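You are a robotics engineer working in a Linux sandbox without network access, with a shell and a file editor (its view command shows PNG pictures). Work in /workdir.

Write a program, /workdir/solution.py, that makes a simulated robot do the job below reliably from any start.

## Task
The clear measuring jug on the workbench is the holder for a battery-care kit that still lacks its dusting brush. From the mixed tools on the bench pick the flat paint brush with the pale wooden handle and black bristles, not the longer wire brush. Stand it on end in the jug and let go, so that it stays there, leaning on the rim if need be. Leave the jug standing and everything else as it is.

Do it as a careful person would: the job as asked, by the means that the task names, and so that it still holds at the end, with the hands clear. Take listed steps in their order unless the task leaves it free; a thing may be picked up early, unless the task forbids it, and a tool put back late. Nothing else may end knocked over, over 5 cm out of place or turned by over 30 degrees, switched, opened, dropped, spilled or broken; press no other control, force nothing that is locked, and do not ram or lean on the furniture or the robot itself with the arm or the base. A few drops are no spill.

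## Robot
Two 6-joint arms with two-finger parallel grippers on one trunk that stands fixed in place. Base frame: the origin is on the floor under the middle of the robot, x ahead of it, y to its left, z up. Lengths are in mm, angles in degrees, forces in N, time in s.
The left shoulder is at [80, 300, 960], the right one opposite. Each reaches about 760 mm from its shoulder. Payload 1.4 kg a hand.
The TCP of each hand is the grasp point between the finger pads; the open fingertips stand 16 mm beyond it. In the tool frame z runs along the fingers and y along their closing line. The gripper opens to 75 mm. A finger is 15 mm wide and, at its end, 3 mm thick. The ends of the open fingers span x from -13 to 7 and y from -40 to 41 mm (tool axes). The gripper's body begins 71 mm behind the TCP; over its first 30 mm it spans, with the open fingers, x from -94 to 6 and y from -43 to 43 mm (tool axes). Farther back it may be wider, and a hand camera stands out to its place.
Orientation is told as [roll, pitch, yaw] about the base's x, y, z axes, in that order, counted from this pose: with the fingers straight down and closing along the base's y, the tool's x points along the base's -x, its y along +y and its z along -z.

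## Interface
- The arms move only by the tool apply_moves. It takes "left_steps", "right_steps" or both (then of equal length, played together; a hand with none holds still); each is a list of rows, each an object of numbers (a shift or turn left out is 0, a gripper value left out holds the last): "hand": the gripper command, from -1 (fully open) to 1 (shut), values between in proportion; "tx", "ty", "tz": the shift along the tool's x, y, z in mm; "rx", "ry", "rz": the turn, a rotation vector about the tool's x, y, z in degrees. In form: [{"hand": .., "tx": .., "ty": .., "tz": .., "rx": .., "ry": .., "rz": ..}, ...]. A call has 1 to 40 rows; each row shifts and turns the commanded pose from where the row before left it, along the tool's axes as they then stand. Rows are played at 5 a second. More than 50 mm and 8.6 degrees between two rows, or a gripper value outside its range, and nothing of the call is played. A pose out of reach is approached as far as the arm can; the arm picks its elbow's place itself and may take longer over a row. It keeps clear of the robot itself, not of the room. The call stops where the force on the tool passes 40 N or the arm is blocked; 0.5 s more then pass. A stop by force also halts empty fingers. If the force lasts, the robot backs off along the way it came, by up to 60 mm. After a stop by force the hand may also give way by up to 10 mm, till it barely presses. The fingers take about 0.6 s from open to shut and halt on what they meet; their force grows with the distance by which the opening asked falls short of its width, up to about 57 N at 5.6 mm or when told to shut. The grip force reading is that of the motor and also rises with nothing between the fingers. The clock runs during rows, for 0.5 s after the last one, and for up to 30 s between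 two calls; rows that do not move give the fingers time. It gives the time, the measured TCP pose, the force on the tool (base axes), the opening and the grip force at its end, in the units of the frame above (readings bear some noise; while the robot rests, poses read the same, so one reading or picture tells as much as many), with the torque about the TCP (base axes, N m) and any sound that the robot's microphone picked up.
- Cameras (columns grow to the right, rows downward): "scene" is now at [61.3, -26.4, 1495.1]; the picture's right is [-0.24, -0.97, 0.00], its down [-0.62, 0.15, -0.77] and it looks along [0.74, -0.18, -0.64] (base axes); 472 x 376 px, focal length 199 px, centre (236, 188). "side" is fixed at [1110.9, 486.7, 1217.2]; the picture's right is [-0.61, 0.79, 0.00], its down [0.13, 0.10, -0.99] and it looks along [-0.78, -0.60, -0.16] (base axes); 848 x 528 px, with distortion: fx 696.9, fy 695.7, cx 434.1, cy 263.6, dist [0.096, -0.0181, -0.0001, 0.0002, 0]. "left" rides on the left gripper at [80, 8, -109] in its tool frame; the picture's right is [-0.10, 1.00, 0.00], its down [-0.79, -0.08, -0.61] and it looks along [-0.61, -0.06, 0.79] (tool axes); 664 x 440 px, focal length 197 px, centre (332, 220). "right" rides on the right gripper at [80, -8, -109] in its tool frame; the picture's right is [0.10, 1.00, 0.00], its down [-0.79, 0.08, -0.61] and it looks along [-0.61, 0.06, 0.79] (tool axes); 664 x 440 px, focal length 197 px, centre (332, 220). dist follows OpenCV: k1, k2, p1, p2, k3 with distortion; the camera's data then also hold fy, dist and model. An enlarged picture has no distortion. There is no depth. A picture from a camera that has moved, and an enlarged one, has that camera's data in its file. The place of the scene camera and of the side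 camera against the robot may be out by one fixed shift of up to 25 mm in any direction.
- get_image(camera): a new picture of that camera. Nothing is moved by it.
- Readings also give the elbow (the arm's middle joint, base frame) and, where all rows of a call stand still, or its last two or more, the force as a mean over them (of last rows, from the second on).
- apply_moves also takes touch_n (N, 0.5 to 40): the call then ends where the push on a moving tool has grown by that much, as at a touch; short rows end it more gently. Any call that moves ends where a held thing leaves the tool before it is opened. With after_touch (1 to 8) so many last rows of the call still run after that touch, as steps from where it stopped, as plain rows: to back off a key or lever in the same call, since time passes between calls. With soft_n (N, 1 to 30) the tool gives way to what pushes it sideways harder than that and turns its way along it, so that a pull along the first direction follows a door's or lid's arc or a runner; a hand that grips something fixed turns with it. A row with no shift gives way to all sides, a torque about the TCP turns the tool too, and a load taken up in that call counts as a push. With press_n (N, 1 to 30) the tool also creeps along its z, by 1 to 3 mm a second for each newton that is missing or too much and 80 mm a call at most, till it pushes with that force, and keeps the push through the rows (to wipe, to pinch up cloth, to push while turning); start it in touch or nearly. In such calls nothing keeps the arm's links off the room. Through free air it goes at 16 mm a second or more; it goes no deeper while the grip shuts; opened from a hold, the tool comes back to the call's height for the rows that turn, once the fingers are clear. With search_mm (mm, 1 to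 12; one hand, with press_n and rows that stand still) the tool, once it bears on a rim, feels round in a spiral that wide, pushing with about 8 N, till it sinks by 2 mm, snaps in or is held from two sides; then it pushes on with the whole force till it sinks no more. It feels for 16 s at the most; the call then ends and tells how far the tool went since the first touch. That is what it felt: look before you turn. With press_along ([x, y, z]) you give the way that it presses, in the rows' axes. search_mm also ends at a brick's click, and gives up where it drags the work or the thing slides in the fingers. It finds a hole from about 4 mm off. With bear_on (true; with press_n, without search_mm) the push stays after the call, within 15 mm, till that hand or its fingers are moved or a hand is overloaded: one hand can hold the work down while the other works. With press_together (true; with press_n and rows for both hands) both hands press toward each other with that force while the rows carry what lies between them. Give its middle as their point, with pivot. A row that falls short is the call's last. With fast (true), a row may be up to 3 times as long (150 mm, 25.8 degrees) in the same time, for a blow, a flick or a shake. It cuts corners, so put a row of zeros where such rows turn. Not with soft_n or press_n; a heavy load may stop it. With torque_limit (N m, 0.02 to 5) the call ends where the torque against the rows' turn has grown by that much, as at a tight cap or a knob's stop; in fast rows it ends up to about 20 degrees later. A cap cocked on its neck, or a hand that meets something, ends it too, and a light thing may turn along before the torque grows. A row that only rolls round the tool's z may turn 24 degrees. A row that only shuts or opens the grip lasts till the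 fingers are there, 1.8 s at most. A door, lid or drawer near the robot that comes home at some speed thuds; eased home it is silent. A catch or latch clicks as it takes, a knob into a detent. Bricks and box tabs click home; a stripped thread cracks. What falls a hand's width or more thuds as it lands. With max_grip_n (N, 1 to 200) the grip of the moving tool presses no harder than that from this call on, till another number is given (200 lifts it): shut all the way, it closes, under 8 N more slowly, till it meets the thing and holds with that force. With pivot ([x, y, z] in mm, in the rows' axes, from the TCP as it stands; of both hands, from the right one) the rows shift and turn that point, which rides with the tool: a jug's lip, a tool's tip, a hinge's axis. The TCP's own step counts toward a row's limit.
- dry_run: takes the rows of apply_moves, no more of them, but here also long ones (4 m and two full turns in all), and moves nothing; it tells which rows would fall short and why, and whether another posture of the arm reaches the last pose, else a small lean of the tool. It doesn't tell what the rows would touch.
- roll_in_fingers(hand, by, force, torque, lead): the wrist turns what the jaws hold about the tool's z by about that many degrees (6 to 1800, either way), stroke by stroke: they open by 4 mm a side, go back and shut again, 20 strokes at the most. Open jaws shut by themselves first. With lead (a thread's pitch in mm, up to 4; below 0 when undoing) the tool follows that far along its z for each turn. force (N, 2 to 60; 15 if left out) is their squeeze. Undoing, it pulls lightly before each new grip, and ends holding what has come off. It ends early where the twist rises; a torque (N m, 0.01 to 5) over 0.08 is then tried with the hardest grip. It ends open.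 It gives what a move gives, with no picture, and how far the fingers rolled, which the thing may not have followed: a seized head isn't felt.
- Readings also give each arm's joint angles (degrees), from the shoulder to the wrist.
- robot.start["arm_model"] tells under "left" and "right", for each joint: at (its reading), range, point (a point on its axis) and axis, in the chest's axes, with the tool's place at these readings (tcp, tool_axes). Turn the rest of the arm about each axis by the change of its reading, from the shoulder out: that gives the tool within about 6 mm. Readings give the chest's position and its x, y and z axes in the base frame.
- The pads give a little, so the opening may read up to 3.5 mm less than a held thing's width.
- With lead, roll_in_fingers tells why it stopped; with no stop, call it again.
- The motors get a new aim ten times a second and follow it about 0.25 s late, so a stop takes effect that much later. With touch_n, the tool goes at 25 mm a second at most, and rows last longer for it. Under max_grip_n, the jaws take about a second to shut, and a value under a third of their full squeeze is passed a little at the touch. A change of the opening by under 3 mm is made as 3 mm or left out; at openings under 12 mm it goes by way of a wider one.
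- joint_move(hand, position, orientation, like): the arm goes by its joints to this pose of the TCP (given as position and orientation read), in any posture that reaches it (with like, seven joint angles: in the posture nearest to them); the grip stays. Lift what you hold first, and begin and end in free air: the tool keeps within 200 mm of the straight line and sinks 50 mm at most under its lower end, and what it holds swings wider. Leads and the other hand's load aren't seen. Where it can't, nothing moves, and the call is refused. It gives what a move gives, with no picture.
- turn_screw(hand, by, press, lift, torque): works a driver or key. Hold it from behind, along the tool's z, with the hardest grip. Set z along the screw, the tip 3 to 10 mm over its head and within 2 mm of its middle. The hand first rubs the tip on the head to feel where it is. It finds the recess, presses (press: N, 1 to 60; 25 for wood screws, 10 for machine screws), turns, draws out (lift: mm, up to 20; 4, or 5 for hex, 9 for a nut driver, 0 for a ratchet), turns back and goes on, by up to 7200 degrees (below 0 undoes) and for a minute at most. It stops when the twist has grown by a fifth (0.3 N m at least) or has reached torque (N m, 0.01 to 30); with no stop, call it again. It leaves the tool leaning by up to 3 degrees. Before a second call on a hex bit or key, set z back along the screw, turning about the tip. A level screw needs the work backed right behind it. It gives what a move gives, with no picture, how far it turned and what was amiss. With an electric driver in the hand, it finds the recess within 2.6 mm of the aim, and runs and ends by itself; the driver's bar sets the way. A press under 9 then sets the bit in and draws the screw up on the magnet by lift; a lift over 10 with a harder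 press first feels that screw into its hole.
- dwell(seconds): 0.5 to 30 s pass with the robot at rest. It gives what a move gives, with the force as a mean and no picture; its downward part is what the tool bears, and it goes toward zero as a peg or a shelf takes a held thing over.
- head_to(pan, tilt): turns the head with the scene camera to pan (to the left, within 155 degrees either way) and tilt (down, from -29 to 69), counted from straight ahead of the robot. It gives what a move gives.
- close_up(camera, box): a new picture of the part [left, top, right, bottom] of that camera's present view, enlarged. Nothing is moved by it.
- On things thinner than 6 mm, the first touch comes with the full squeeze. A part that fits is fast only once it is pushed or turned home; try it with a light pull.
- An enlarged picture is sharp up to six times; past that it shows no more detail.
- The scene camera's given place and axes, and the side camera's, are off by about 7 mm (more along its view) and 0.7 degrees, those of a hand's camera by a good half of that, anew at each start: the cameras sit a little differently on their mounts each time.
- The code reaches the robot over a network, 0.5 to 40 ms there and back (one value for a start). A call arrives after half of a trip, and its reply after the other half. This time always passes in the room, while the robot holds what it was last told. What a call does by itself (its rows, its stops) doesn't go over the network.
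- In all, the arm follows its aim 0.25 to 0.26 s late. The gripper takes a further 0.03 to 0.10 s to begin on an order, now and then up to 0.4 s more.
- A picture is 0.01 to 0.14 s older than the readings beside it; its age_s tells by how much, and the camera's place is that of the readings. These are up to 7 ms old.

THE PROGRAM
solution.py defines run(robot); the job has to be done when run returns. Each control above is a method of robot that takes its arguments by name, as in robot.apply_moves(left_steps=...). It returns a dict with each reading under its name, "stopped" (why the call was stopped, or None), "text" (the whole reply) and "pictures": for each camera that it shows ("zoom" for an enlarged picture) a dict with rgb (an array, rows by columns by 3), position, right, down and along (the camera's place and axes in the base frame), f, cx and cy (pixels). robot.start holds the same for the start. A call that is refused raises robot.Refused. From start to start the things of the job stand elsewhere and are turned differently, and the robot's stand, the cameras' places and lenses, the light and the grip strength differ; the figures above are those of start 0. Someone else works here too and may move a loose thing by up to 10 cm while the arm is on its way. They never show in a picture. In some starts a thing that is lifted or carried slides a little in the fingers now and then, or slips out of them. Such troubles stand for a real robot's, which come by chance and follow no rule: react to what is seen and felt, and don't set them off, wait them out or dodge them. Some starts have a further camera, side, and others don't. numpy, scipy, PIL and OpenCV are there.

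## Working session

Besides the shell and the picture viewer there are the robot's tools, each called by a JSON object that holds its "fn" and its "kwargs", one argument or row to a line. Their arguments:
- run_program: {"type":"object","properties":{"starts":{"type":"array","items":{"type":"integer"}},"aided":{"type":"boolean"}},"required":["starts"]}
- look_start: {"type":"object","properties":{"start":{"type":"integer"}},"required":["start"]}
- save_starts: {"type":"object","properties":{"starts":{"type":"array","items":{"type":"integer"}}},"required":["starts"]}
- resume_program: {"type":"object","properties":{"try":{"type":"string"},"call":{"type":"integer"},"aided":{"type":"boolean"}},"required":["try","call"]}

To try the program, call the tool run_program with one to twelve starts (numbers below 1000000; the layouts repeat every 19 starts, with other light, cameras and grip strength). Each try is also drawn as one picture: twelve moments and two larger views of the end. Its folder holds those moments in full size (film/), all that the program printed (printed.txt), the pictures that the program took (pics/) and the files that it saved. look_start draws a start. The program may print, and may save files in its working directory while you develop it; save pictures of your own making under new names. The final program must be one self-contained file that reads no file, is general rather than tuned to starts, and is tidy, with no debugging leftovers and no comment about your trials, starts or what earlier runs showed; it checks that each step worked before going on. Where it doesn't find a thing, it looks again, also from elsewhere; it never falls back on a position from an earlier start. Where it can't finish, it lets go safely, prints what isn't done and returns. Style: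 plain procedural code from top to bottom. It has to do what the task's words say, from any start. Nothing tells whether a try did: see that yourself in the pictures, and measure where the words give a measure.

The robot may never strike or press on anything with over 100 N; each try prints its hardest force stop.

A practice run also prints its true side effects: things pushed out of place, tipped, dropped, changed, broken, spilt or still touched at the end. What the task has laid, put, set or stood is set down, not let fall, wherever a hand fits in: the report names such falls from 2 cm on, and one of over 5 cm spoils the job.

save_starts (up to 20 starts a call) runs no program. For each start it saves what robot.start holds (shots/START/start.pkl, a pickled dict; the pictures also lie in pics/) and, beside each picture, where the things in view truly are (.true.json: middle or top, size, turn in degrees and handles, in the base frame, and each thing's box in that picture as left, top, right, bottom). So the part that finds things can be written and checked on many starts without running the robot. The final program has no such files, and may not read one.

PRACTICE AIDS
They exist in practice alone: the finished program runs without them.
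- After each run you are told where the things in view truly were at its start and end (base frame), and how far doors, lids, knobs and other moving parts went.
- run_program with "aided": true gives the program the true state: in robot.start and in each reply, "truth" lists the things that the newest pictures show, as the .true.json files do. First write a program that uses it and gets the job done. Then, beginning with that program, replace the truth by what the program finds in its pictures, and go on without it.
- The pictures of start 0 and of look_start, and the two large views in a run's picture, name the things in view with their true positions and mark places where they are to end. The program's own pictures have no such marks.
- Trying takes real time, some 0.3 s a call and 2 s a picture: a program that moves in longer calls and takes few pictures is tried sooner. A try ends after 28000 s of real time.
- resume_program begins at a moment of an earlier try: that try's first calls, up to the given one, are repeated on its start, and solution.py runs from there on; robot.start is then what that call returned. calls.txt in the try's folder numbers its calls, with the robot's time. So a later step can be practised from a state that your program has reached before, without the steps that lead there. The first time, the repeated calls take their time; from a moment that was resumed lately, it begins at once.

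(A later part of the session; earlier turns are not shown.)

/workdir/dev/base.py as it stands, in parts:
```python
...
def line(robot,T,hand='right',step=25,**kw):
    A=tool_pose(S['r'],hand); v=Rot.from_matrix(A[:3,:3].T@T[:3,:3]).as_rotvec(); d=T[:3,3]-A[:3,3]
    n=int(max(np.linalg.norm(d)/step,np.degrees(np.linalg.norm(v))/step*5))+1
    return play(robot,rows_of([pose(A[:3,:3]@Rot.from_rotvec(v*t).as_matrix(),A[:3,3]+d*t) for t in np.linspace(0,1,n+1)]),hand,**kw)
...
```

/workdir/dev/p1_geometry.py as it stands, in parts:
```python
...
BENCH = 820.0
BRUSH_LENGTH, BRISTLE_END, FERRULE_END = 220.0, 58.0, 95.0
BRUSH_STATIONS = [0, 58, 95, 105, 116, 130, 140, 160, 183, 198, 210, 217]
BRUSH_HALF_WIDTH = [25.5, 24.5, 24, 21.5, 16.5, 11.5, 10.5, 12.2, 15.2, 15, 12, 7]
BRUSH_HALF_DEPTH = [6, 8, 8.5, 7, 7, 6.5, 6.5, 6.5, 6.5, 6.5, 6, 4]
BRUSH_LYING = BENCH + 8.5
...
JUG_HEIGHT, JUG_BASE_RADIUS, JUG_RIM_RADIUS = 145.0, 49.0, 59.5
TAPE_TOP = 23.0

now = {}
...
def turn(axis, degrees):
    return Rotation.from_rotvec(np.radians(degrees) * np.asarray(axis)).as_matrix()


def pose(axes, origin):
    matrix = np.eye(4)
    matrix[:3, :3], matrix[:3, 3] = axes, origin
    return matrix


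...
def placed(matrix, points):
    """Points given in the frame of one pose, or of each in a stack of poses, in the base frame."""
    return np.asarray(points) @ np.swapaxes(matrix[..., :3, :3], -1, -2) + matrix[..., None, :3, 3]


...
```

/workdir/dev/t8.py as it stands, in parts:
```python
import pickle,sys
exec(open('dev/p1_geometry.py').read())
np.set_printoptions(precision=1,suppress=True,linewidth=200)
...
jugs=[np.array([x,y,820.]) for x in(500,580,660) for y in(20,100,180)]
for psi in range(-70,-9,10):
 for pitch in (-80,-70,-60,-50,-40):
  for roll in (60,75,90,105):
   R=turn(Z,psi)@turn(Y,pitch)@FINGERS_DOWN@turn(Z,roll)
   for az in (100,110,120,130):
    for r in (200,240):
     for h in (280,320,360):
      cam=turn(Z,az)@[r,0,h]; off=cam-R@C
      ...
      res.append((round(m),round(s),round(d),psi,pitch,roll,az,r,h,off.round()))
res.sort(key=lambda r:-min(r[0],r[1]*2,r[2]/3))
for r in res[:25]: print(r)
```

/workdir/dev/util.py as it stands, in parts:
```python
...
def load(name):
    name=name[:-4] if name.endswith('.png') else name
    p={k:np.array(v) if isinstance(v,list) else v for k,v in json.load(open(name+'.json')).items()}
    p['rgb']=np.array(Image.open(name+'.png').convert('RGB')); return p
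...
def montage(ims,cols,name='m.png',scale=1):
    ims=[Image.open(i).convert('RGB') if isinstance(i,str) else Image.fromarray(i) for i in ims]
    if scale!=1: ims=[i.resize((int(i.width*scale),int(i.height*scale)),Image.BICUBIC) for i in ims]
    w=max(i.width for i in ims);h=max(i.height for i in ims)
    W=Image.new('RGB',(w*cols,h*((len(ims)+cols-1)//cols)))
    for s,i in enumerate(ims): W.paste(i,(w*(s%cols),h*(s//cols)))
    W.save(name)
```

```bash
cd /workdir; sed -i 's/for r in (200,240)/for r in (260,300,340)/; s/for h in (280,320,360)/for h in (300,340,380,420)/; s/min(r\[0\],r\[1\]\*2,r\[2\]\/3)/min(r[0],r[1]*1.5,r[2]\/7)/; s/range(-70,-9,10)/range(-60,-19,10)/; s/(-80,-70,-60,-50,-40)/(-90,-80,-70,-60)/; s/(60,75,90,105)/(45,60,75,90)/; s/(100,110,120,130)/(110,120,130,140)/' dev/t8.py; python dev/t8.py
```

```text
(30, 33, 180, -30, -80, 75, 140, 340, 420, array([-205.,   95.,  414.]))
(31, 39, 174, -30, -90, 75, 140, 340, 300, array([-206.,   95.,  313.]))
(28, 33, 173, -30, -80, 75, 140, 340, 300, array([-205.,   95.,  294.]))
(35, 33, 173, -30, -80, 75, 140, 340, 380, array([-205.,   95.,  374.]))
(25, 17, 173, -30, -80, 90, 140, 340, 300, array([-209.,   96.,  273.]))
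(39, 26, 172, -30, -70, 75, 140, 340, 420, array([-208.,   96.,  395.]))
(33, 33, 171, -30, -80, 75, 140, 340, 340, array([-205.,   95.,  334.]))
(26, 26, 170, -30, -70, 75, 140, 340, 340, array([-208.,   96.,  315.]))
(32, 21, 170, -30, -60, 75, 140, 340, 420, array([-213.,   99.,  377.]))
(24, 39, 175, -30, -90, 75, 140, 340, 340, array([-206.,   95.,  353.]))
(24, 17, 174, -30, -80, 90, 140, 340, 340, array([-209.,   96.,  313.]))
(24, 17, 172, -30, -80, 90, 140, 340, 380, array([-209.,   96.,  353.]))
(32, 26, 168, -30, -70, 75, 140, 340, 380, array([-208.,   96.,  355.]))
(24, 21, 169, -30, -60, 75, 140, 340, 380, array([-213.,   99.,  337.]))
(23, 17, 177, -30, -80, 90, 140, 340, 420, array([-209.,   96.,  393.]))
(28, 16, 151, -40, -80, 90, 140, 300, 420, array([-200.,   63.,  393.]))
(23, 16, 146, -40, -80, 90, 140, 300, 380, array([-200.,   63.,  353.]))
(26, 25, 141, -40, -80, 75, 130, 300, 340, array([-160.,   99.,  334.]))
(20, 25, 144, -40, -80, 75, 130, 300, 380, array([-160.,   99.,  374.]))
(24, 25, 139, -40, -80, 75, 130, 300, 300, array([-160.,   99.,  294.]))
(22, 13, 140, -40, -70, 75, 130, 300, 340, array([-162.,  100.,  315.]))
(30, 13, 138, -40, -70, 75, 130, 300, 380, array([-162.,  100.,  355.]))
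(32, 13, 144, -40, -70, 75, 130, 300, 420, array([-162.,  100.,  395.]))
(31, 13, 137, -30, -60, 90, 140, 300, 300, array([-192.,   78.,  239.]))
(33, 13, 137, -30, -60, 90, 140, 300, 340, array([-192.,   78.,  279.]))
```

```bash
cd /workdir; cat > dev/p3_vision.py <<'E'
# ---------------------------------------------------------------- seeing

def project(picture, points):
    """Column, row and distance of base frame points in a picture."""
    local = (points - picture["position"]) @ np.array([picture["right"], picture["down"], picture["along"]]).T
    depth = np.maximum(local[..., 2], 1)
    return (local[..., 0] / depth * picture["f"] + picture["cx"],
            local[..., 1] / depth * picture["f"] + picture["cy"], depth)


def with_tones(picture, hand=None):
    """Add brightness, warmth and greenness, each counted from the bench's wood, and where the view is open."""
    red, green, blue = cv2.split(np.log(cv2.GaussianBlur(np.float32(picture["rgb"]), (0, 0), 0.8) + 10))
    tones = cv2.merge([(red + green + blue) / 3, red - blue, 2 * green - red - blue])
    wood = (red - blue > 0.3) & (abs(tones[..., 2]) < 0.3) & (tones[..., 0] > 3.8)
    tones -= np.median(tones[wood] if wood.any() else tones.reshape(-1, 3), axis=0)
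    in_view = np.ones(red.shape, np.float32)
    if hand:
        gap = now[hand + "_opening"] / 2
        finger = np.array([(x, gap + y, z) for x, y, z in ((7, -1, 19), (7, 5, 19), (10, -1, -71), (10, 38, -62))])
        body = np.array([(x, y, z) for x in (10, -94) for y in (-68, 68) for z in (-62, -105)])
        for part in (finger, finger * [1, -1, 1], body):
            corners = np.int32(np.column_stack(project(picture, placed(tool_now(hand), part))[:2]))
            cv2.fillConvexPoly(in_view, cv2.convexHull(corners), 0)
    return dict(picture, position=np.array(picture["position"], float), tones=np.dstack([tones, in_view]))


def sample(picture, points):
    """Brightness, warmth, greenness and openness at rows of base frame points."""
    columns, rows, _ = project(picture, points)
    return np.moveaxis(cv2.remap(picture["tones"], np.float32(columns), np.float32(rows), cv2.INTER_LINEAR), -1, 0)


def blackness(tones):
    return np.clip((-tones[0] - 0.45) / 0.55, 0, 1)


def woodiness(tones):
    return np.clip((tones[1] + 0.4) / 0.2, 0, 1) * np.clip((0.4 - abs(tones[2])) / 0.2, 0, 1) * (1 - blackness(tones))


def contrast(first, second):
    return np.tanh(np.sqrt(((first[:3] - second[:3]) ** 2).sum(0)) / 0.3)


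def brush_probes():
    """Pairs of spots to either side of the brush's edges: station, share of the half width, mm beyond it."""
    gaps = itertools.cycle((1.0, 2.5, 5.0))
    stations = np.r_[np.linspace(4, 56, 18), np.linspace(61, 93, 9), np.linspace(98, 215, 36)]
    pairs = [((s, side, -side * gap), (s, side, side * gap)) for s, gap in zip(stations, gaps) for side in (-1, 1)]
    for s, inward in ((0, 1), (BRISTLE_END, -1), (FERRULE_END, 1)):
        pairs += [((s + inward * gap, share, 0), (s - inward * gap, share, 0))
                  for share, gap in zip(np.linspace(-0.85, 0.85, 15), gaps)]
    pairs += [((BRUSH_LENGTH - gap, share, 0), (BRUSH_LENGTH + gap, share, 0))
              for share, gap in zip(np.linspace(-0.5, 0.5, 6), gaps)]
    return np.array(pairs).transpose(2, 1, 0)


BRUSH_PROBES = brush_probes()


def brush_spots(picture, brushes):
    """Where the probes lie on the side of the brush that faces the camera, inner ones first."""
    s, share, beyond = BRUSH_PROBES.reshape(3, -1)
    width, depth = np.interp(s, BRUSH_STATIONS, BRUSH_HALF_WIDTH), np.interp(s, BRUSH_STATIONS, BRUSH_HALF_DEPTH)
    eye = placed(np.linalg.inv(brushes), [picture["position"]])
    toward = np.arctan2(eye[..., 2], eye[..., 1] - share * width * np.sin(np.arctan2(eye[..., 2], eye[..., 1])))
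    cos, sin, rounding = np.cos(toward), np.sin(toward), 0.7 * depth
    across = share * ((width - rounding) * abs(sin) + (depth - rounding) * abs(cos) + rounding)
    nearer = np.minimum((width - across * sin * np.sign(cos)) / (abs(cos) + 1e-6),
                        (depth + across * cos * np.sign(sin)) / (abs(sin) + 1e-6))
    end_in_view = (abs(s) < 5.5) & (abs(share) < 1) & (eye[..., 0] < 0)
    end_in_view |= (s > BRUSH_LENGTH - 5.5) & (abs(share) < 1) & (eye[..., 0] > BRUSH_LENGTH)
    y, z = (across + beyond) * sin + nearer * cos, nearer * sin - (across + beyond) * cos
    flip = np.where(end_in_view, -1, 1)
    return placed(brushes, np.stack([s + 0 * y, y * flip, z * flip], axis=-1))


def brush_evidence(picture, brushes):
    """For each pose and pair of probes: how well the picture shows that edge (0 to 1), and whether it is in view."""
    inner, outer = np.split(sample(picture, brush_spots(picture, brushes)), 2, axis=-1)
    station = BRUSH_PROBES[0, 0]
    bristles = blackness(inner) * (0.25 + 0.75 * np.tanh(np.maximum(outer[0] - inner[0], 0) / 0.5))
    handle = woodiness(inner) * (0.15 + 0.85 * contrast(inner, outer))
    ferrule = contrast(inner, outer) * (1 - 0.7 * blackness(inner))
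    return np.where(station < BRISTLE_END, bristles, np.where(station < FERRULE_END, ferrule, handle)), inner[3] * outer[3]


def brush_match(pictures, brushes, stations=(0, BRUSH_LENGTH)):
    """How well the pictures show the given stretch of the brush in each of the poses."""
    counted = (BRUSH_PROBES[0, 0] >= stations[0]) & (BRUSH_PROBES[0, 0] <= stations[1])
    scores = []
    for picture in pictures:
        evidence, in_view = brush_evidence(picture, brushes)
        weights = in_view * counted
        scores.append((evidence * weights).sum(-1) / (weights.sum(-1) + 0.1 * counted.sum()) * 1.1)
    return np.mean(scores, axis=0)


def best_pose(match, guess, spread, pivot=(0, 0, 0)):
    """Search round the guess for the pose that matches best. Returns it with its score.

    The spread tells how far off the guess may be: three shifts and three turns about the pivot, in its own axes.
    """
    random = np.random.default_rng(0)
    mean, scatter = np.zeros(6), np.eye(6)
    for count in [2000, 1000] + [300] * 20:
        draws = random.multivariate_normal(mean, scatter, count)
        changes = np.tile(np.eye(4), (count, 1, 1))
        changes[:, :3, :3] = Rotation.from_rotvec((draws * spread)[:, 3:], degrees=True).as_matrix()
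        changes[:, :3, 3] = (draws * spread)[:, :3] + pivot - changes[:, :3, :3] @ pivot
        scores = match(guess @ changes)
        best = np.argsort(0.003 * (draws ** 2).sum(1) - scores)[:30]
        scatter = 0.3 * scatter + 0.7 * (draws[best] - mean).T @ (draws[best] - mean) / len(best)
        mean = draws[best].mean(0)
    return guess @ changes[best[0]], scores[best[0]]


def jug_spots(picture, jugs):
    """Pairs of spots inside and outside the jug's outline, its handle and the lip of its rim, inner ones first."""
    eye = placed(np.linalg.inv(jugs), [picture["position"]])
    facing = np.arctan2(eye[..., 1], eye[..., 0])
    slope = (JUG_RIM_RADIUS - JUG_BASE_RADIUS) / JUG_HEIGHT
    grazing = np.arccos(np.clip((JUG_BASE_RADIUS + slope * eye[..., 2]) / np.hypot(eye[..., 0], eye[..., 1]), -1, 1))
    heights, arc = np.linspace(5, 125, 15), np.linspace(-1, 1, 24)
    rim = np.radians(np.linspace(-135, 135, 36))
    bearings = np.concatenate([facing + grazing + 0 * heights, facing - grazing + 0 * heights, facing + grazing * arc,
                               facing + np.pi + (np.pi - grazing) * arc], axis=-1)
    z = np.r_[heights, heights, 0 * arc, JUG_HEIGHT + 0 * arc]
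    gaps = np.resize([1.0, 2.5, 6.0], len(z))
    spots = []
    for side in (-1, 1):
        radius = JUG_BASE_RADIUS + slope * z + side * gaps
        wall = np.stack([radius * np.cos(bearings), radius * np.sin(bearings), z + 0 * bearings], axis=-1)
        lip = (JUG_RIM_RADIUS - 1 - 2 * (side + 1)) * np.column_stack([np.cos(rim), np.sin(rim), 0 * rim]) + JUG_HEIGHT * Z
        handle = JUG_HANDLE + (side + 1) * 6 * np.resize([1, -1], len(JUG_HANDLE))[:, None] * (X + Z)
        spots += [wall, np.broadcast_to(np.vstack([handle, lip]), (len(jugs), len(handle) + len(lip), 3))]
    return placed(jugs, np.concatenate(spots, axis=1))
E
cat > dev/t9.py <<'E'
import pickle,sys,time,glob
sys.path.insert(0,'dev'); from util import *
for f in('p1_geometry','p2_motion','p3_vision'): exec(open(f'dev/{f}.py').read())
np.set_printoptions(precision=1,suppress=True,linewidth=200)
def prep(e):
    global tool_now
    hand=e['cam'] if e['cam']!='scene' else None
    now['right_opening']=e['opening']; now['left_opening']=75
    tool_now=lambda h='right': e['tool'] if h=='right' else e['left']
    return with_tones(e['pic'],hand)
def draw(p,B,k=1):
    im=cv2.resize(np.ascontiguousarray(p['rgb']),None,fx=k,fy=k,interpolation=cv2.INTER_CUBIC)
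    P=brush_spots(p,B[None])[0]; n=len(P)//2; u,v,_=project(p,(P[:n]+P[n:])/2); ev,w=brush_evidence(p,B[None])
    for a,b,c,d in zip(u,v,ev[0],w[0]):
        if d>.5: cv2.circle(im,(int((a+.5)*k),int((b+.5)*k)),1,(int(255*(1-c)),int(255*c),255 if c<.3 else 0),-1)
    return im
if __name__=='__main__':
  ims=[]
  for s in (1,5,13):
    for e in pickle.load(open(f'runs/009_start{s}/log.pkl','rb')):
        if e['brush'] is None or e['tag'] not in('brush','hoverF','lowF','hoverH','lowH','liftH','upright'): continue
        p=prep(e); t=time.time()
        B,sc=best_pose(lambda b:brush_match([p],b),e['brush'],[15,15,12,4,4,5],110*X)
        D=np.linalg.inv(e['brush'])@B
        print(s,e['tag'],'%.2f'%sc,placed(D,[110*X])[0]-110*X,Rotation.from_matrix(D[:3,:3]).as_rotvec(degrees=True),'%.1fs'%(time.time()-t))
        if s!=13: ims.append(draw(p,B))
  montage(ims,3,scale=0.9)
E
python dev/t9.py
```

```text
1 brush 0.73 [24.6  5.1  3.7] [-0.6 -0.3  0.4] 0.6s
1 hoverF 0.75 [10.   3.1 11.6] [ 4.1 -3.9  0.8] 0.4s
1 lowF 0.75 [7.6 2.  2.3] [2.5 1.4 1. ] 0.4s
1 brush 0.76 [  6.8 -13.8 -10.6] [ 1.9 -4.3 -2.5] 0.4s
1 hoverH 0.68 [-3.1 -9.5  3.6] [ 0.1 -0.1  1.6] 0.4s
1 lowH 0.69 [-3.8 -8.3  2.5] [ 0.4 -0.1  1.9] 0.5s
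1 liftH 0.67 [ -9.3  -6.7 -12.1] [3.7 0.8 1. ] 0.4s
1 upright 0.57 [-2.5 11.8  2.2] [ 2.3 -4.2 -4.2] 0.4s
5 brush 0.76 [13.5  4.2  9.8] [-4.  -2.5  2.5] 0.5s
5 hoverF 0.75 [-1.4  0.8 -3. ] [ 3.9  3.2 -0.2] 0.4s
5 lowF 0.72 [ 0.4 -2.7 -4.1] [ 4.4  2.1 -0.1] 0.5s
5 brush 0.76 [14.1  0.2 17.5] [-3.8 -2.5  1.7] 0.5s
5 hoverH 0.72 [-0.6 -1.4  3.2] [ 1.   0.6 -1.8] 0.4s
5 lowH 0.74 [-3.6 -1.1 -6.6] [ 2.4  8.2 -2. ] 0.4s
5 liftH 0.69 [-5.1 -0.8 -5.3] [-0.9 11.5 -1.6] 0.4s
5 upright 0.68 [-11.4   7.1   3.6] [ 0.8 -6.7  3.1] 0.5s
13 brush 0.75 [ 2.7 15.2  2.5] [-1.4 -3.5  2.4] 0.5s
13 hoverF 0.74 [ 7.7 -6.2  8.2] [-4.9 -4.6 -0.8] 0.4s
13 lowF 0.67 [ 7.4 -1.5  1.3] [ 0.1 -2.9  1.1] 0.4s
13 brush 0.76 [ 2.5 15.8  5.3] [-4.4 -4.7  2.6] 0.4s
13 hoverF 0.72 [ 8.7 -6.2  9.6] [-1.6 -6.1 -0.6] 0.5s
13 lowF 0.69 [ 9.9 -1.3 11.8] [-1.9 -5.7 -0.9] 0.5s
13 brush 0.73 [-1.7 11.8  0.5] [-3.9 -3.4  1.6] 0.4s
13 hoverH 0.75 [  3.5  -0.5 -10.1] [-1.4  6.5  0.3] 0.4s
13 lowH 0.73 [  2.6   1.3 -10.2] [-1.   6.8  0.1] 0.5s
13 liftH 0.69 [ -3.    3.9 -16.7] [-0.6  8.3 -2. ] 0.5s
13 upright 0.70 [13.1  3.  10.1] [ 5.8  6.6 -0.3] 0.5s
```

View /workdir/m.png

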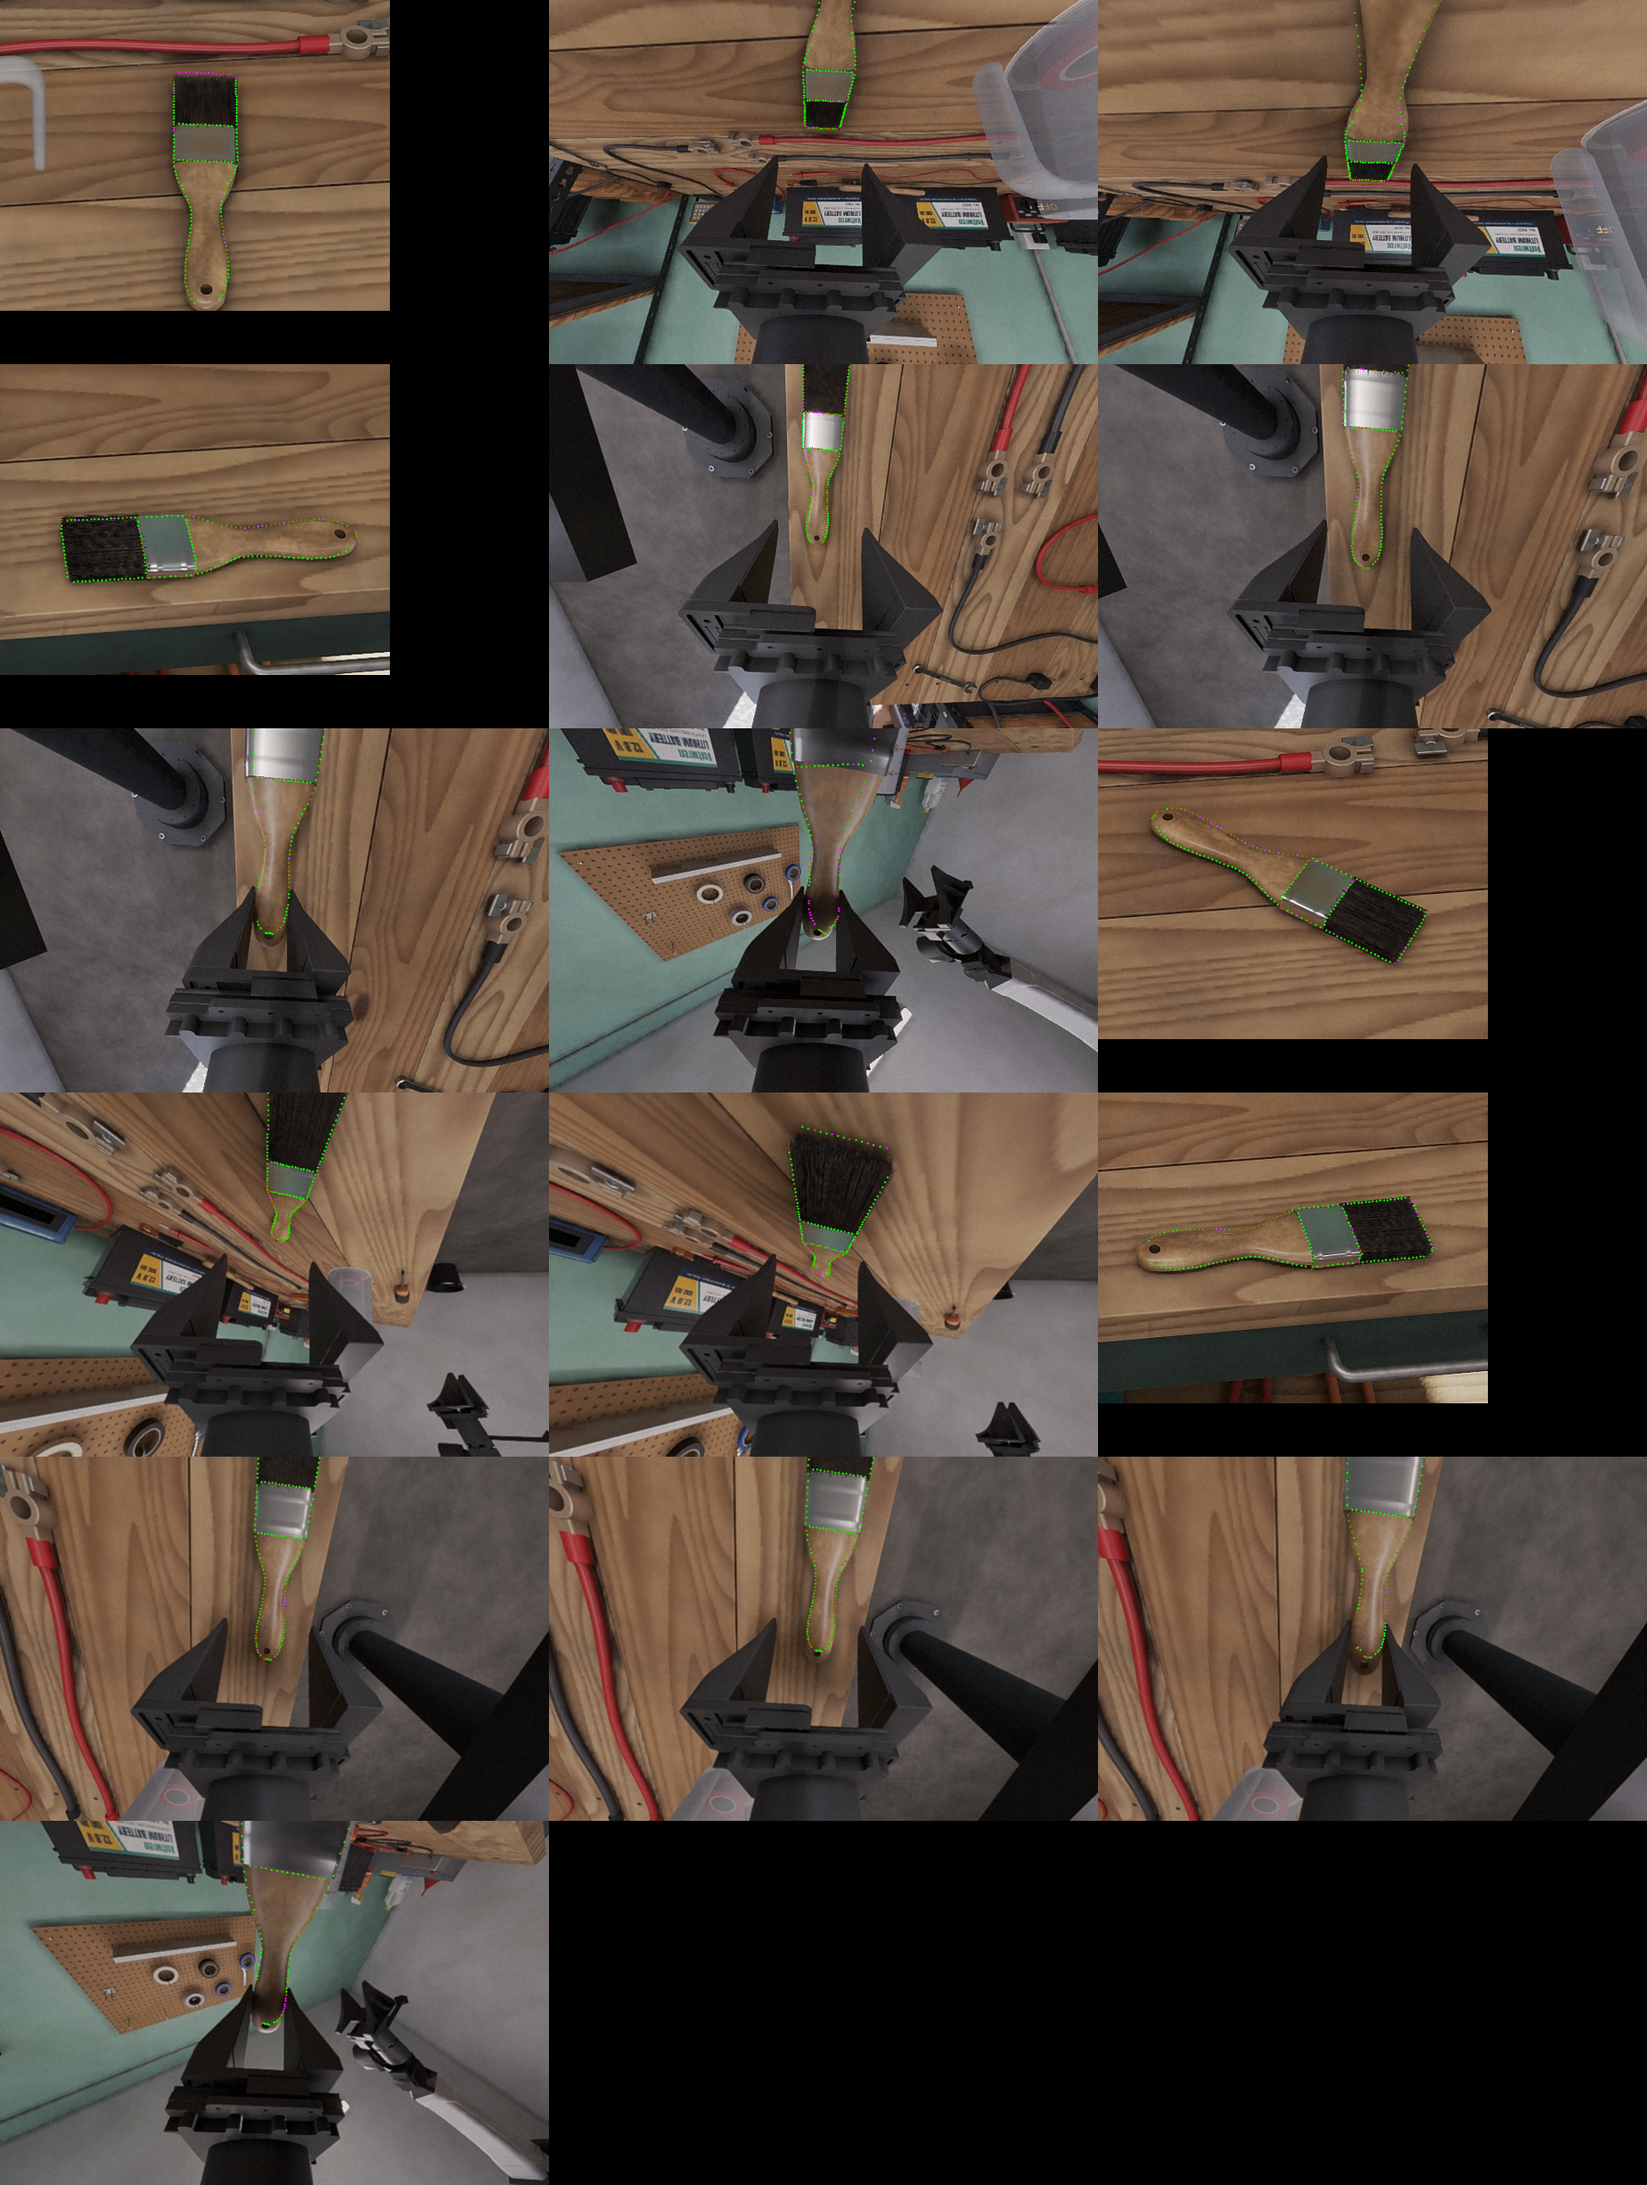

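```bash
cd /workdir; cat > dev/t10.py <<'E'
import sys; sys.argv=['x']; __name__='lib'
exec(open('dev/t9.py').read())
ims=[]
def rect(p,B,ax,off=0,k=4):
    s,t=np.meshgrid(np.arange(-10,235,1/k),np.arange(-32,32,1/k) if ax==1 else np.arange(-18,18,1/k))
    P=np.stack([s,t,0*s+off] if ax==1 else [s,0*s+off,t],-1)
    u,v,_=project(p,P@B[:3,:3].T+B[:3,3]); im=cv2.remap(np.ascontiguousarray(p['rgb']),np.float32(u),np.float32(v),cv2.INTER_CUBIC)
    im=np.uint8(255*(im/255)**.7)
    H=BRUSH_HALF_WIDTH if ax==1 else BRUSH_HALF_DEPTH
    for x in range(0,221,10): cv2.line(im,((x+10)*k,0),((x+10)*k,10 if x%50==0 else 5),(255,255,0))
    for x,h in zip(BRUSH_STATIONS,H):
        for g in(-1,1): cv2.circle(im,(int((x+10)*k),int(im.shape[0]/2+g*h*k)),1,(0,255,255),-1)
    return im
for s in (1,5,13):
    for e in pickle.load(open(f'runs/009_start{s}/log.pkl','rb')):
        if e['tag']=='edge':
            p=prep(e); B,sc=best_pose(lambda b:brush_match([p],b,(0,160)),e['brush']@pose(turn(X,0),[0,0,0]),[12,12,12,25,5,5],110*X)
            print(s,sc,placed(np.linalg.inv(B),[p['position']])); ims.append(rect(p,B,2,0))
        if e['tag']=='brush' and s==1 or e['tag']=='hoverH' and s==1:
            p=prep(e); B,sc=best_pose(lambda b:brush_match([p],b),e['brush'],[15,15,12,1,1,4],110*X)
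            print(s,sc,placed(np.linalg.inv(B),[p['position']])); ims.append(rect(p,B,1,6))
Image.fromarray(np.vstack(ims)).save('m.png')
E
python dev/t10.py
```

```text
1 0.7323846660345146 [[615.6 -47.9 645.1]]
1 0.7524708893339513 [[-134.9 -416.6  670.1]]
1 0.6822688594745224 [[146.2  -1.5 235.4]]
1 0.7684531664326245 [[150.3 300.7 -74.2]]
5 0.8031131377853827 [[145.6 312.1  20.6]]
13 0.767211216903383 [[109.3 331.4 -16.8]]
```

View /workdir/m.png

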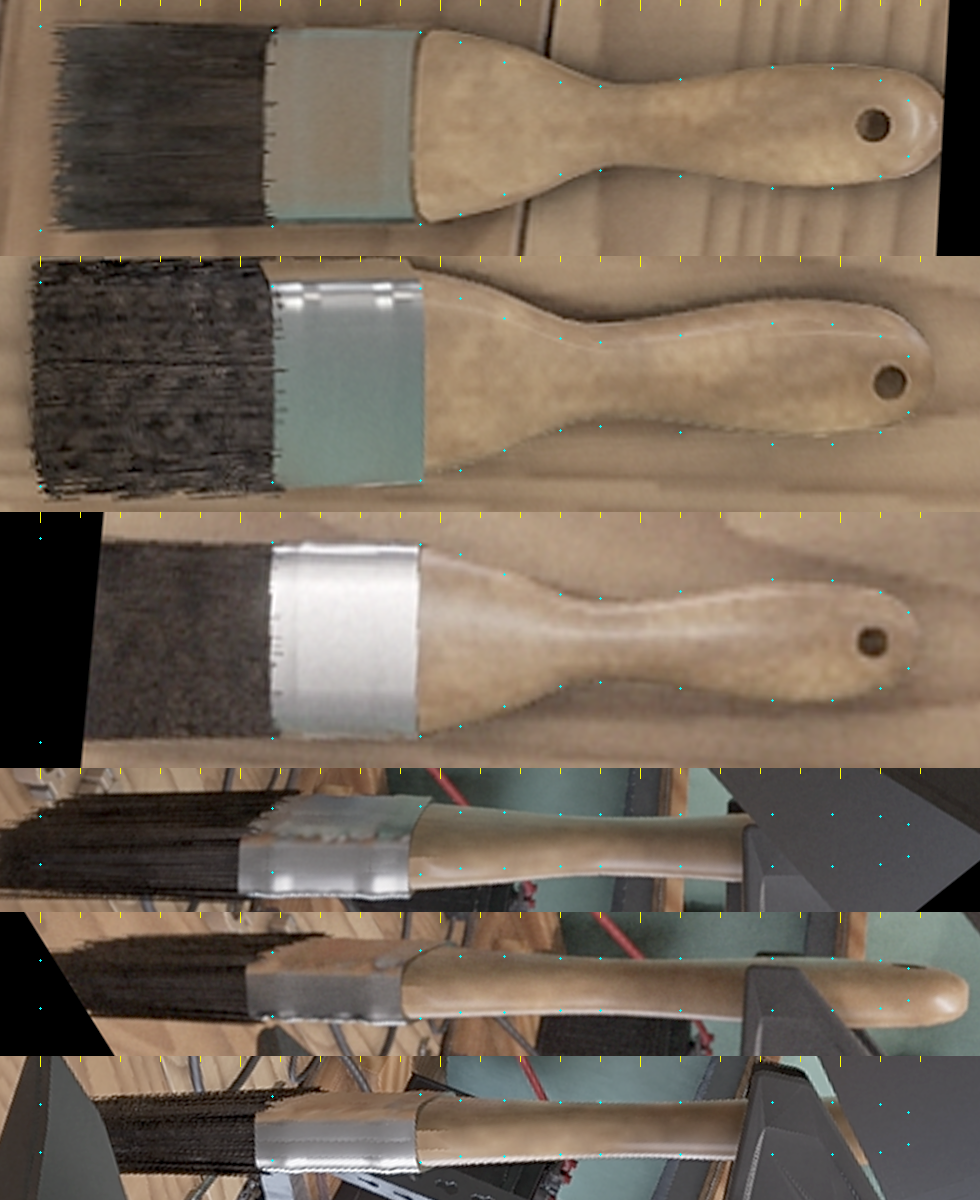

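```bash
cd /workdir; python - <<'E'
import re
s=open('dev/p1_geometry.py').read()
s=s.replace("BRUSH_LENGTH, BRISTLE_END, FERRULE_END = 220.0, 58.0, 95.0","BRUSH_LENGTH, BRISTLE_END, FERRULE_END, HANGING_HOLE = 220.0, 58.0, 95.0, 208.5")
s=s.replace("BRUSH_HALF_DEPTH = [6, 8, 8.5, 7, 7, 6.5, 6.5, 6.5, 6.5, 6.5, 6, 4]","BRUSH_HALF_DEPTH = [6, 7.5, 8, 7.3, 7, 6.7, 6.7, 6.8, 7, 7, 6.5, 5]")
s=s.replace("TAPE_TOP = 23.0","JUG_HANDLE = np.array([(x, 0, 136) for x in range(66, 87, 4)] + [(95, 0, z) for z in range(125, 40, -8)])\nTAPE_TOP = 23.0")
open('dev/p1_geometry.py','w').write(s)
s=open('dev/p3_vision.py').read()
a=s.index("def brush_probes"); b=s.index("def best_pose")
new='''def brush_probes():
    """Pairs of spots to either side of the brush's edges, as station, share of the half width and mm beyond it."""
    gaps = itertools.cycle((1.0, 2.5, 5.0))
    stations = np.r_[np.linspace(6, 55, 18), np.linspace(61, 92, 9), np.linspace(98, 214, 36)]
    pairs = [((s, side, -side * gap), (s, side, side * gap)) for s, gap in zip(stations, gaps) for side in (-1, 1)]
    for s, inward, count in ((1, 1, 15), (BRISTLE_END, -1, 15), (FERRULE_END, 1, 15), (BRUSH_LENGTH, -0.7, 6)):
        pairs += [((s + inward * gap, share, 0), (s - inward * gap, share, 0))
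                  for share, gap in zip(np.linspace(-0.8, 0.8, count), gaps)]
    return np.array(pairs).transpose(2, 1, 0)


BRUSH_PROBES = brush_probes()
ROUND_HOLE = np.array([turn(Z, way) @ X for way in range(0, 360, 45)])
PROBE_STATIONS = np.r_[BRUSH_PROBES[0, 0], [HANGING_HOLE] * len(ROUND_HOLE)]


def brush_spots(picture, brushes):
    """Where the inner and the outer probes lie on the side of each brush that faces the camera."""
    eye = placed(np.linalg.inv(brushes), [picture["position"]])
    middle = BRUSH_PROBES[0].mean(0)
    averted = (middle < 2) & (eye[..., 0] < 0) | (middle >= BRUSH_LENGTH) & (eye[..., 0] > BRUSH_LENGTH)
    width, depth = (np.interp(middle, BRUSH_STATIONS, half) for half in (BRUSH_HALF_WIDTH, BRUSH_HALF_DEPTH))
    share, rounding = BRUSH_PROBES[1, 0], 0.7 * depth
    toward = np.arctan2(eye[..., 2], eye[..., 1] - share * width * np.sin(np.arctan2(eye[..., 2], eye[..., 1])))
    cos, sin = np.cos(toward), np.sin(toward)
    across = share * ((width - rounding) * abs(sin) + (depth - rounding) * abs(cos) + rounding)
    nearer = np.minimum((width - across * sin * np.sign(cos)) / (abs(cos) + 1e-6),
                        (depth + across * cos * np.sign(sin)) / (abs(sin) + 1e-6))
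    spots = []
    for station, beyond, radius in zip(BRUSH_PROBES[0], BRUSH_PROBES[2], (6.5, 1.5)):
        y, z = (across + beyond) * sin + nearer * cos, nearer * sin - (across + beyond) * cos
        edges = np.stack([station + 0 * y, np.where(averted, -y, y), np.where(averted, -z, z)], axis=-1)
        hole = HANGING_HOLE * X + radius * ROUND_HOLE + 6.5 * np.sign(eye) * Z
        spots.append(placed(brushes, np.concatenate([edges, hole], axis=1)))
    return spots


def brush_evidence(picture, brushes):
    """For each pose and pair of probes: how well the picture shows that edge (0 to 1), and whether it is in view."""
    inner, outer = (sample(picture, spots) for spots in brush_spots(picture, brushes))
    bristles = blackness(inner) * (0.25 + 0.75 * np.tanh(np.maximum(outer[0] - inner[0], 0) / 0.5))
    ferrule = contrast(inner, outer) * (1 - 0.7 * blackness(inner))
    handle = woodiness(inner) * (0.15 + 0.85 * contrast(inner, outer))
    evidence = np.where(PROBE_STATIONS < BRISTLE_END, bristles, np.where(PROBE_STATIONS < FERRULE_END, ferrule, handle))
    return evidence, inner[3] * outer[3]


def brush_match(pictures, brushes, stations=(0, BRUSH_LENGTH)):
    """How well the pictures show the given stretch of the brush in each of the poses."""
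    counted = (PROBE_STATIONS >= stations[0]) & (PROBE_STATIONS <= stations[1])
    scores = []
    for picture in pictures:
        evidence, in_view = brush_evidence(picture, brushes)
        weights = in_view * counted
        scores.append((evidence * weights).sum(-1) / (0.9 * weights.sum(-1) + 0.1 * counted.sum()))
    return np.mean(scores, axis=0)


def jug_spots(picture, jugs):
    """Pairs of spots on and beside the jug's outline, its handle and the lip of its rim."""
    eye = placed(np.linalg.inv(jugs), [picture["position"]])
    slope = (JUG_RIM_RADIUS - JUG_BASE_RADIUS) / JUG_HEIGHT
    facing = np.arctan2(eye[..., 1], eye[..., 0])
    grazing = np.arccos(np.clip((JUG_BASE_RADIUS + slope * eye[..., 2]) / np.hypot(eye[..., 0], eye[..., 1]), -1, 1))
    heights, arc = np.linspace(5, 120, 15), np.linspace(-1, 1, 24)
    ways = facing + np.hstack([grazing + 0 * heights, -grazing + 0 * heights, grazing * arc, np.pi + (np.pi - grazing) * arc])
    z = np.r_[heights, heights, 0 * arc, JUG_HEIGHT + 0 * arc]
    lip = np.array([turn(Z, way) @ X for way in np.linspace(-135, 135, LIP_PROBES)])
    aside = np.cross(eye - JUG_HANDLE, np.gradient(JUG_HANDLE, axis=0))
    aside *= np.resize([1, -1], len(JUG_HANDLE))[:, None] / np.linalg.norm(aside, axis=-1, keepdims=True)
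    spots = []
    for gap, off_handle, off_lip in ((-1, 2, 0.8), (1, 9, 5)):
        radius = JUG_BASE_RADIUS + slope * z + gap * np.resize([1.0, 2.5, 6.0], len(z))
        wall = np.stack([radius * np.cos(ways), radius * np.sin(ways), z + 0 * ways], axis=-1)
        rim = (JUG_RIM_RADIUS - off_lip) * lip + JUG_HEIGHT * Z + 0 * eye
        spots.append(placed(jugs, np.concatenate([wall, JUG_HANDLE + off_handle * aside, rim], axis=1)))
    return spots


def jug_evidence(picture, jugs):
    """For each pose and pair of probes, how well the picture shows cool plastic there, or a bright lip."""
    inner, outer = (sample(picture, spots) for spots in jug_spots(picture, jugs))
    step = np.tanh(np.maximum(outer[1] - inner[1], 0) / 0.3)
    step[:, -LIP_PROBES:] = np.tanh(np.maximum(inner[0] - outer[0], 0) / 0.1)[:, -LIP_PROBES:]
    return plasticness(inner) * (0.15 + 0.85 * step) * inner[3] * outer[3]


'''
s=s[:a]+new+s[b:s.index("def jug_spots")].rstrip()+"\n"
s=s.replace("def contrast(first","def plasticness(tones):\n    return np.clip((-tones[1] - 0.25) / 0.15, 0, 1) * np.clip((tones[0] + 0.6) / 0.3, 0, 1)\n\n\ndef contrast(first")
s=s.replace("BRUSH_PROBES = brush_probes()","BRUSH_PROBES, LIP_PROBES = brush_probes(), 30")
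open('dev/p3_vision.py','w').write(s)
s=open('dev/t9.py').read()
s=s.replace("P=brush_spots(p,B[None])[0]; n=len(P)//2; u,v,_=project(p,(P[:n]+P[n:])/2); ev,w=brush_evidence(p,B[None])",
"a,b=(jug_spots if jug else brush_spots)(p,B[None]); u,v,_=project(p,(a+b)[0]/2); ev,w=(jug_evidence(p,B[None]),np.ones((1,999))) if jug else brush_evidence(p,B[None])")
s=s.replace("def draw(p,B,k=1):\n    im=cv2.resize(np.ascontiguousarray(p['rgb']),None,fx=k,fy=k,interpolation=cv2.INTER_CUBIC)","def true_jug(truth):\n    t=[t for t in truth if 'jug' in t['name']]\n    if not t: return None\n    R=turn(Z,t[0]['yaw']); return pose(R,np.array(t[0]['centre'])-R@[15,0,72])\ndef draw(p,B,k=1,jug=False,im=None):\n    if im is None: im=cv2.resize(np.ascontiguousarray(p['rgb']),None,fx=k,fy=k,interpolation=cv2.INTER_CUBIC)")
open('dev/t9.py','w').write(s)
E
cat > dev/t11.py <<'E'
__name__='lib'
exec(open('dev/t9.py').read())
ims=[]
for s in (1,5,13):
    for e in pickle.load(open(f'runs/009_start{s}/log.pkl','rb')):
        if e['tag']=='jug':
            p=prep(e); J=true_jug(e['truth']); t=time.time()
            F,sc=best_pose(lambda j:jug_evidence(p,j).mean(-1),J,[20,20,20,.5,.5,10] if e['cam']=='scene' else [20,20,20,4,4,6],70*Z)
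            D=np.linalg.inv(J)@F
            print(s,e['cam'],'%.2f'%sc,placed(D,[70*Z])[0]-70*Z,Rotation.from_matrix(D[:3,:3]).as_rotvec(degrees=True),'%.1fs'%(time.time()-t))
            u,v,_=project(p,placed(F,[[15,0,70]])[0]); im=draw(p,F,1.5,True); u=int(u*1.5);v=int(v*1.5)
            if s!=5: ims.append(np.ascontiguousarray(im[max(0,v-230):v+230,max(0,u-250):u+250]))
montage(ims,2)
E
python dev/t11.py; python dev/t9.py | cut -c1-70; python dev/t11.py >/dev/null
```

```text
1 scene 0.78 [  3.2 -16.5  -4.2] [-0.5  0.2 -1.1] 0.2s
1 left 0.71 [-1.6  4.7  1.5] [ 1.6  2.1 -5. ] 0.2s
5 scene 0.78 [-15.   -3.3  12.2] [ 0.3 -0.2 -1. ] 0.2s
5 left 0.69 [  8.3 -10.2 -25.9] [-3.5  1.2 -6.8] 0.2s
13 scene 0.78 [  1.6 -13.   -2.8] [-0.2  0.1 -0.1] 0.2s
13 left 0.68 [-0.8  4.4 10.2] [ 0.8 -0.  -4.4] 0.2s
1 brush 0.75 [21.9  5.3  0.3] [-2.6  2.   0.5] 0.4s
1 hoverF 0.75 [10.   3.2 12. ] [ 2.7 -3.8  0.8] 0.4s
1 lowF 0.75 [8.9 1.9 3.5] [2.3 1.1 1.1] 0.4s
1 brush 0.79 [  4.2 -16.7  -4.4] [ 6.1 -2.2 -0.9] 0.5s
1 hoverH 0.70 [-3.6 -9.5  2.5] [-1.7  0.8  1.6] 0.4s
1 lowH 0.71 [-4.4 -8.2  1.6] [0.1 0.3 1.7] 0.4s
1 liftH 0.67 [-3.  -9.1  4.9] [0.5 2.3 1.9] 0.4s
1 upright 0.56 [-1.9  1.2 -2.7] [-3.9 -1.7  0.5] 0.4s
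5 brush 0.78 [11.5  7.8 14. ] [-3.7 -1.5  1.7] 0.4s
5 hoverF 0.74 [-1.5  0.5 -1.2] [ 2.4  1.7 -0.5] 0.4s
5 lowF 0.71 [ 0.7 -2.7 -4. ] [ 3.9  2.2 -0.2] 0.4s
5 brush 0.77 [14.3 -0.4 16.2] [-4.  -0.7  0.7] 0.4s
5 hoverH 0.73 [-0.8 -1.4  3.1] [ 2.2  1.2 -1.9] 0.4s
5 lowH 0.72 [-0.5 -1.8  2.7] [ 1.4  1.7 -1.9] 0.4s
5 liftH 0.66 [-5.2 -0.9 -4.7] [-2.1 10.  -1.6] 0.4s
5 upright 0.64 [-11.4   6.7   7. ] [ 1.5 -5.5  3.3] 0.4s
13 brush 0.77 [ 2.9 17.3  5.2] [-1.7 -2.9  1.8] 0.4s
13 hoverF 0.75 [ 7.9 -6.   8.9] [-4.2 -4.1 -0.9] 0.4s
13 lowF 0.67 [ 7.6 -1.8  2.7] [ 0.2 -2.9  1. ] 0.4s
13 brush 0.76 [ 1.7 12.8  0.2] [-2.8 -2.   1.3] 0.4s
13 hoverF 0.72 [ 8.8 -6.1  9.8] [-1.6 -5.4 -0.6] 0.4s
13 lowF 0.69 [ 9.3 -1.5 10.5] [-0.1 -5.  -0.9] 0.4s
13 brush 0.74 [-0.4 12.7  1.8] [-3.5 -1.9  0.8] 0.4s
13 hoverH 0.74 [ 6.1 -1.6 -0. ] [ 0.1 -1.3 -0.7] 0.4s
13 lowH 0.71 [ 4.9  0.3 -1.2] [-0.5 -0.5 -0.7] 0.4s
13 liftH 0.66 [ -3.5   4.1 -17.5] [ 0.3  8.1 -2.2] 0.4s
13 upright 0.66 [13.1  3.  10.7] [ 3.3  7.  -0.2] 0.4s
```

View /workdir/m.png

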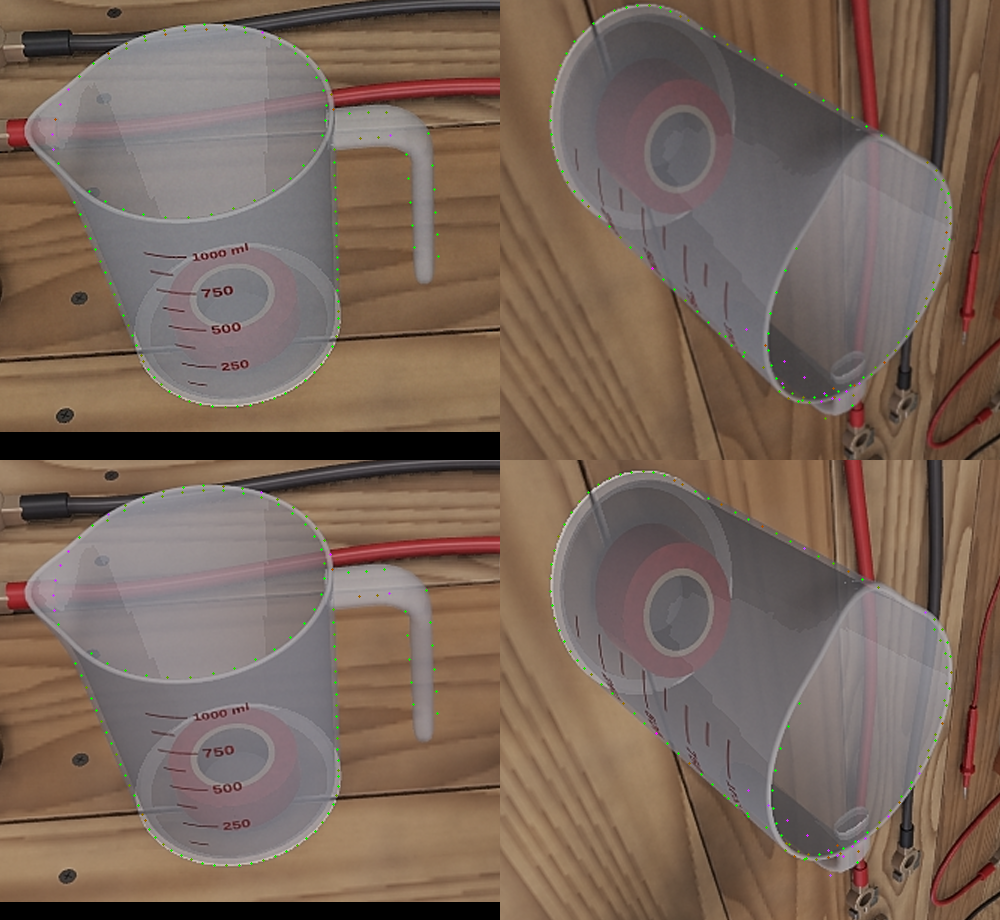

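```bash
cd /workdir; cat > dev/t12.py <<'E'
__name__='lib'
exec(open('dev/t9.py').read())
ims=[];k=3
for s in (1,13):
    for e in pickle.load(open(f'runs/009_start{s}/log.pkl','rb')):
        if e['tag']=='jug' and e['cam']=='scene':
            p=prep(e); J=true_jug(e['truth'])
            F,sc=best_pose(lambda j:jug_evidence(p,j).mean(-1),J,[20,20,20,.1,.1,.1],70*Z)
            for mode in(0,1):
                a,b=np.meshgrid(np.arange(-80,110,1/k),np.arange(-75,75,1/k))
                P=np.stack([a,b,0*a+145] if mode==0 else [a,0*a,75-b],-1)
                u,v,_=project(p,P@F[:3,:3].T+F[:3,3]); im=cv2.remap(np.ascontiguousarray(p['rgb']),np.float32(u),np.float32(v),cv2.INTER_CUBIC)
                if mode==0:
                    for w in np.radians(np.arange(0,360,5)):
                        r=59.5+13*max(0,1-abs(np.degrees(w)-180)/42)**2
                        cv2.circle(im,(int((80+r*np.cos(w))*k),int((75+r*np.sin(w))*k)),1,(255,255,0),-1)
                else:
                    for x,_,z in JUG_HANDLE: cv2.circle(im,(int((80+x)*k),int((150-z)*k)),1,(255,255,0),-1)
                    for z in range(0,146,5): cv2.circle(im,(int((80+49+10.5*z/145)*k),int((150-z)*k)),1,(255,255,0),-1)
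                ims.append(im)
montage(ims[:2],2)
E
python dev/t12.py
```

```text
(no output)
```

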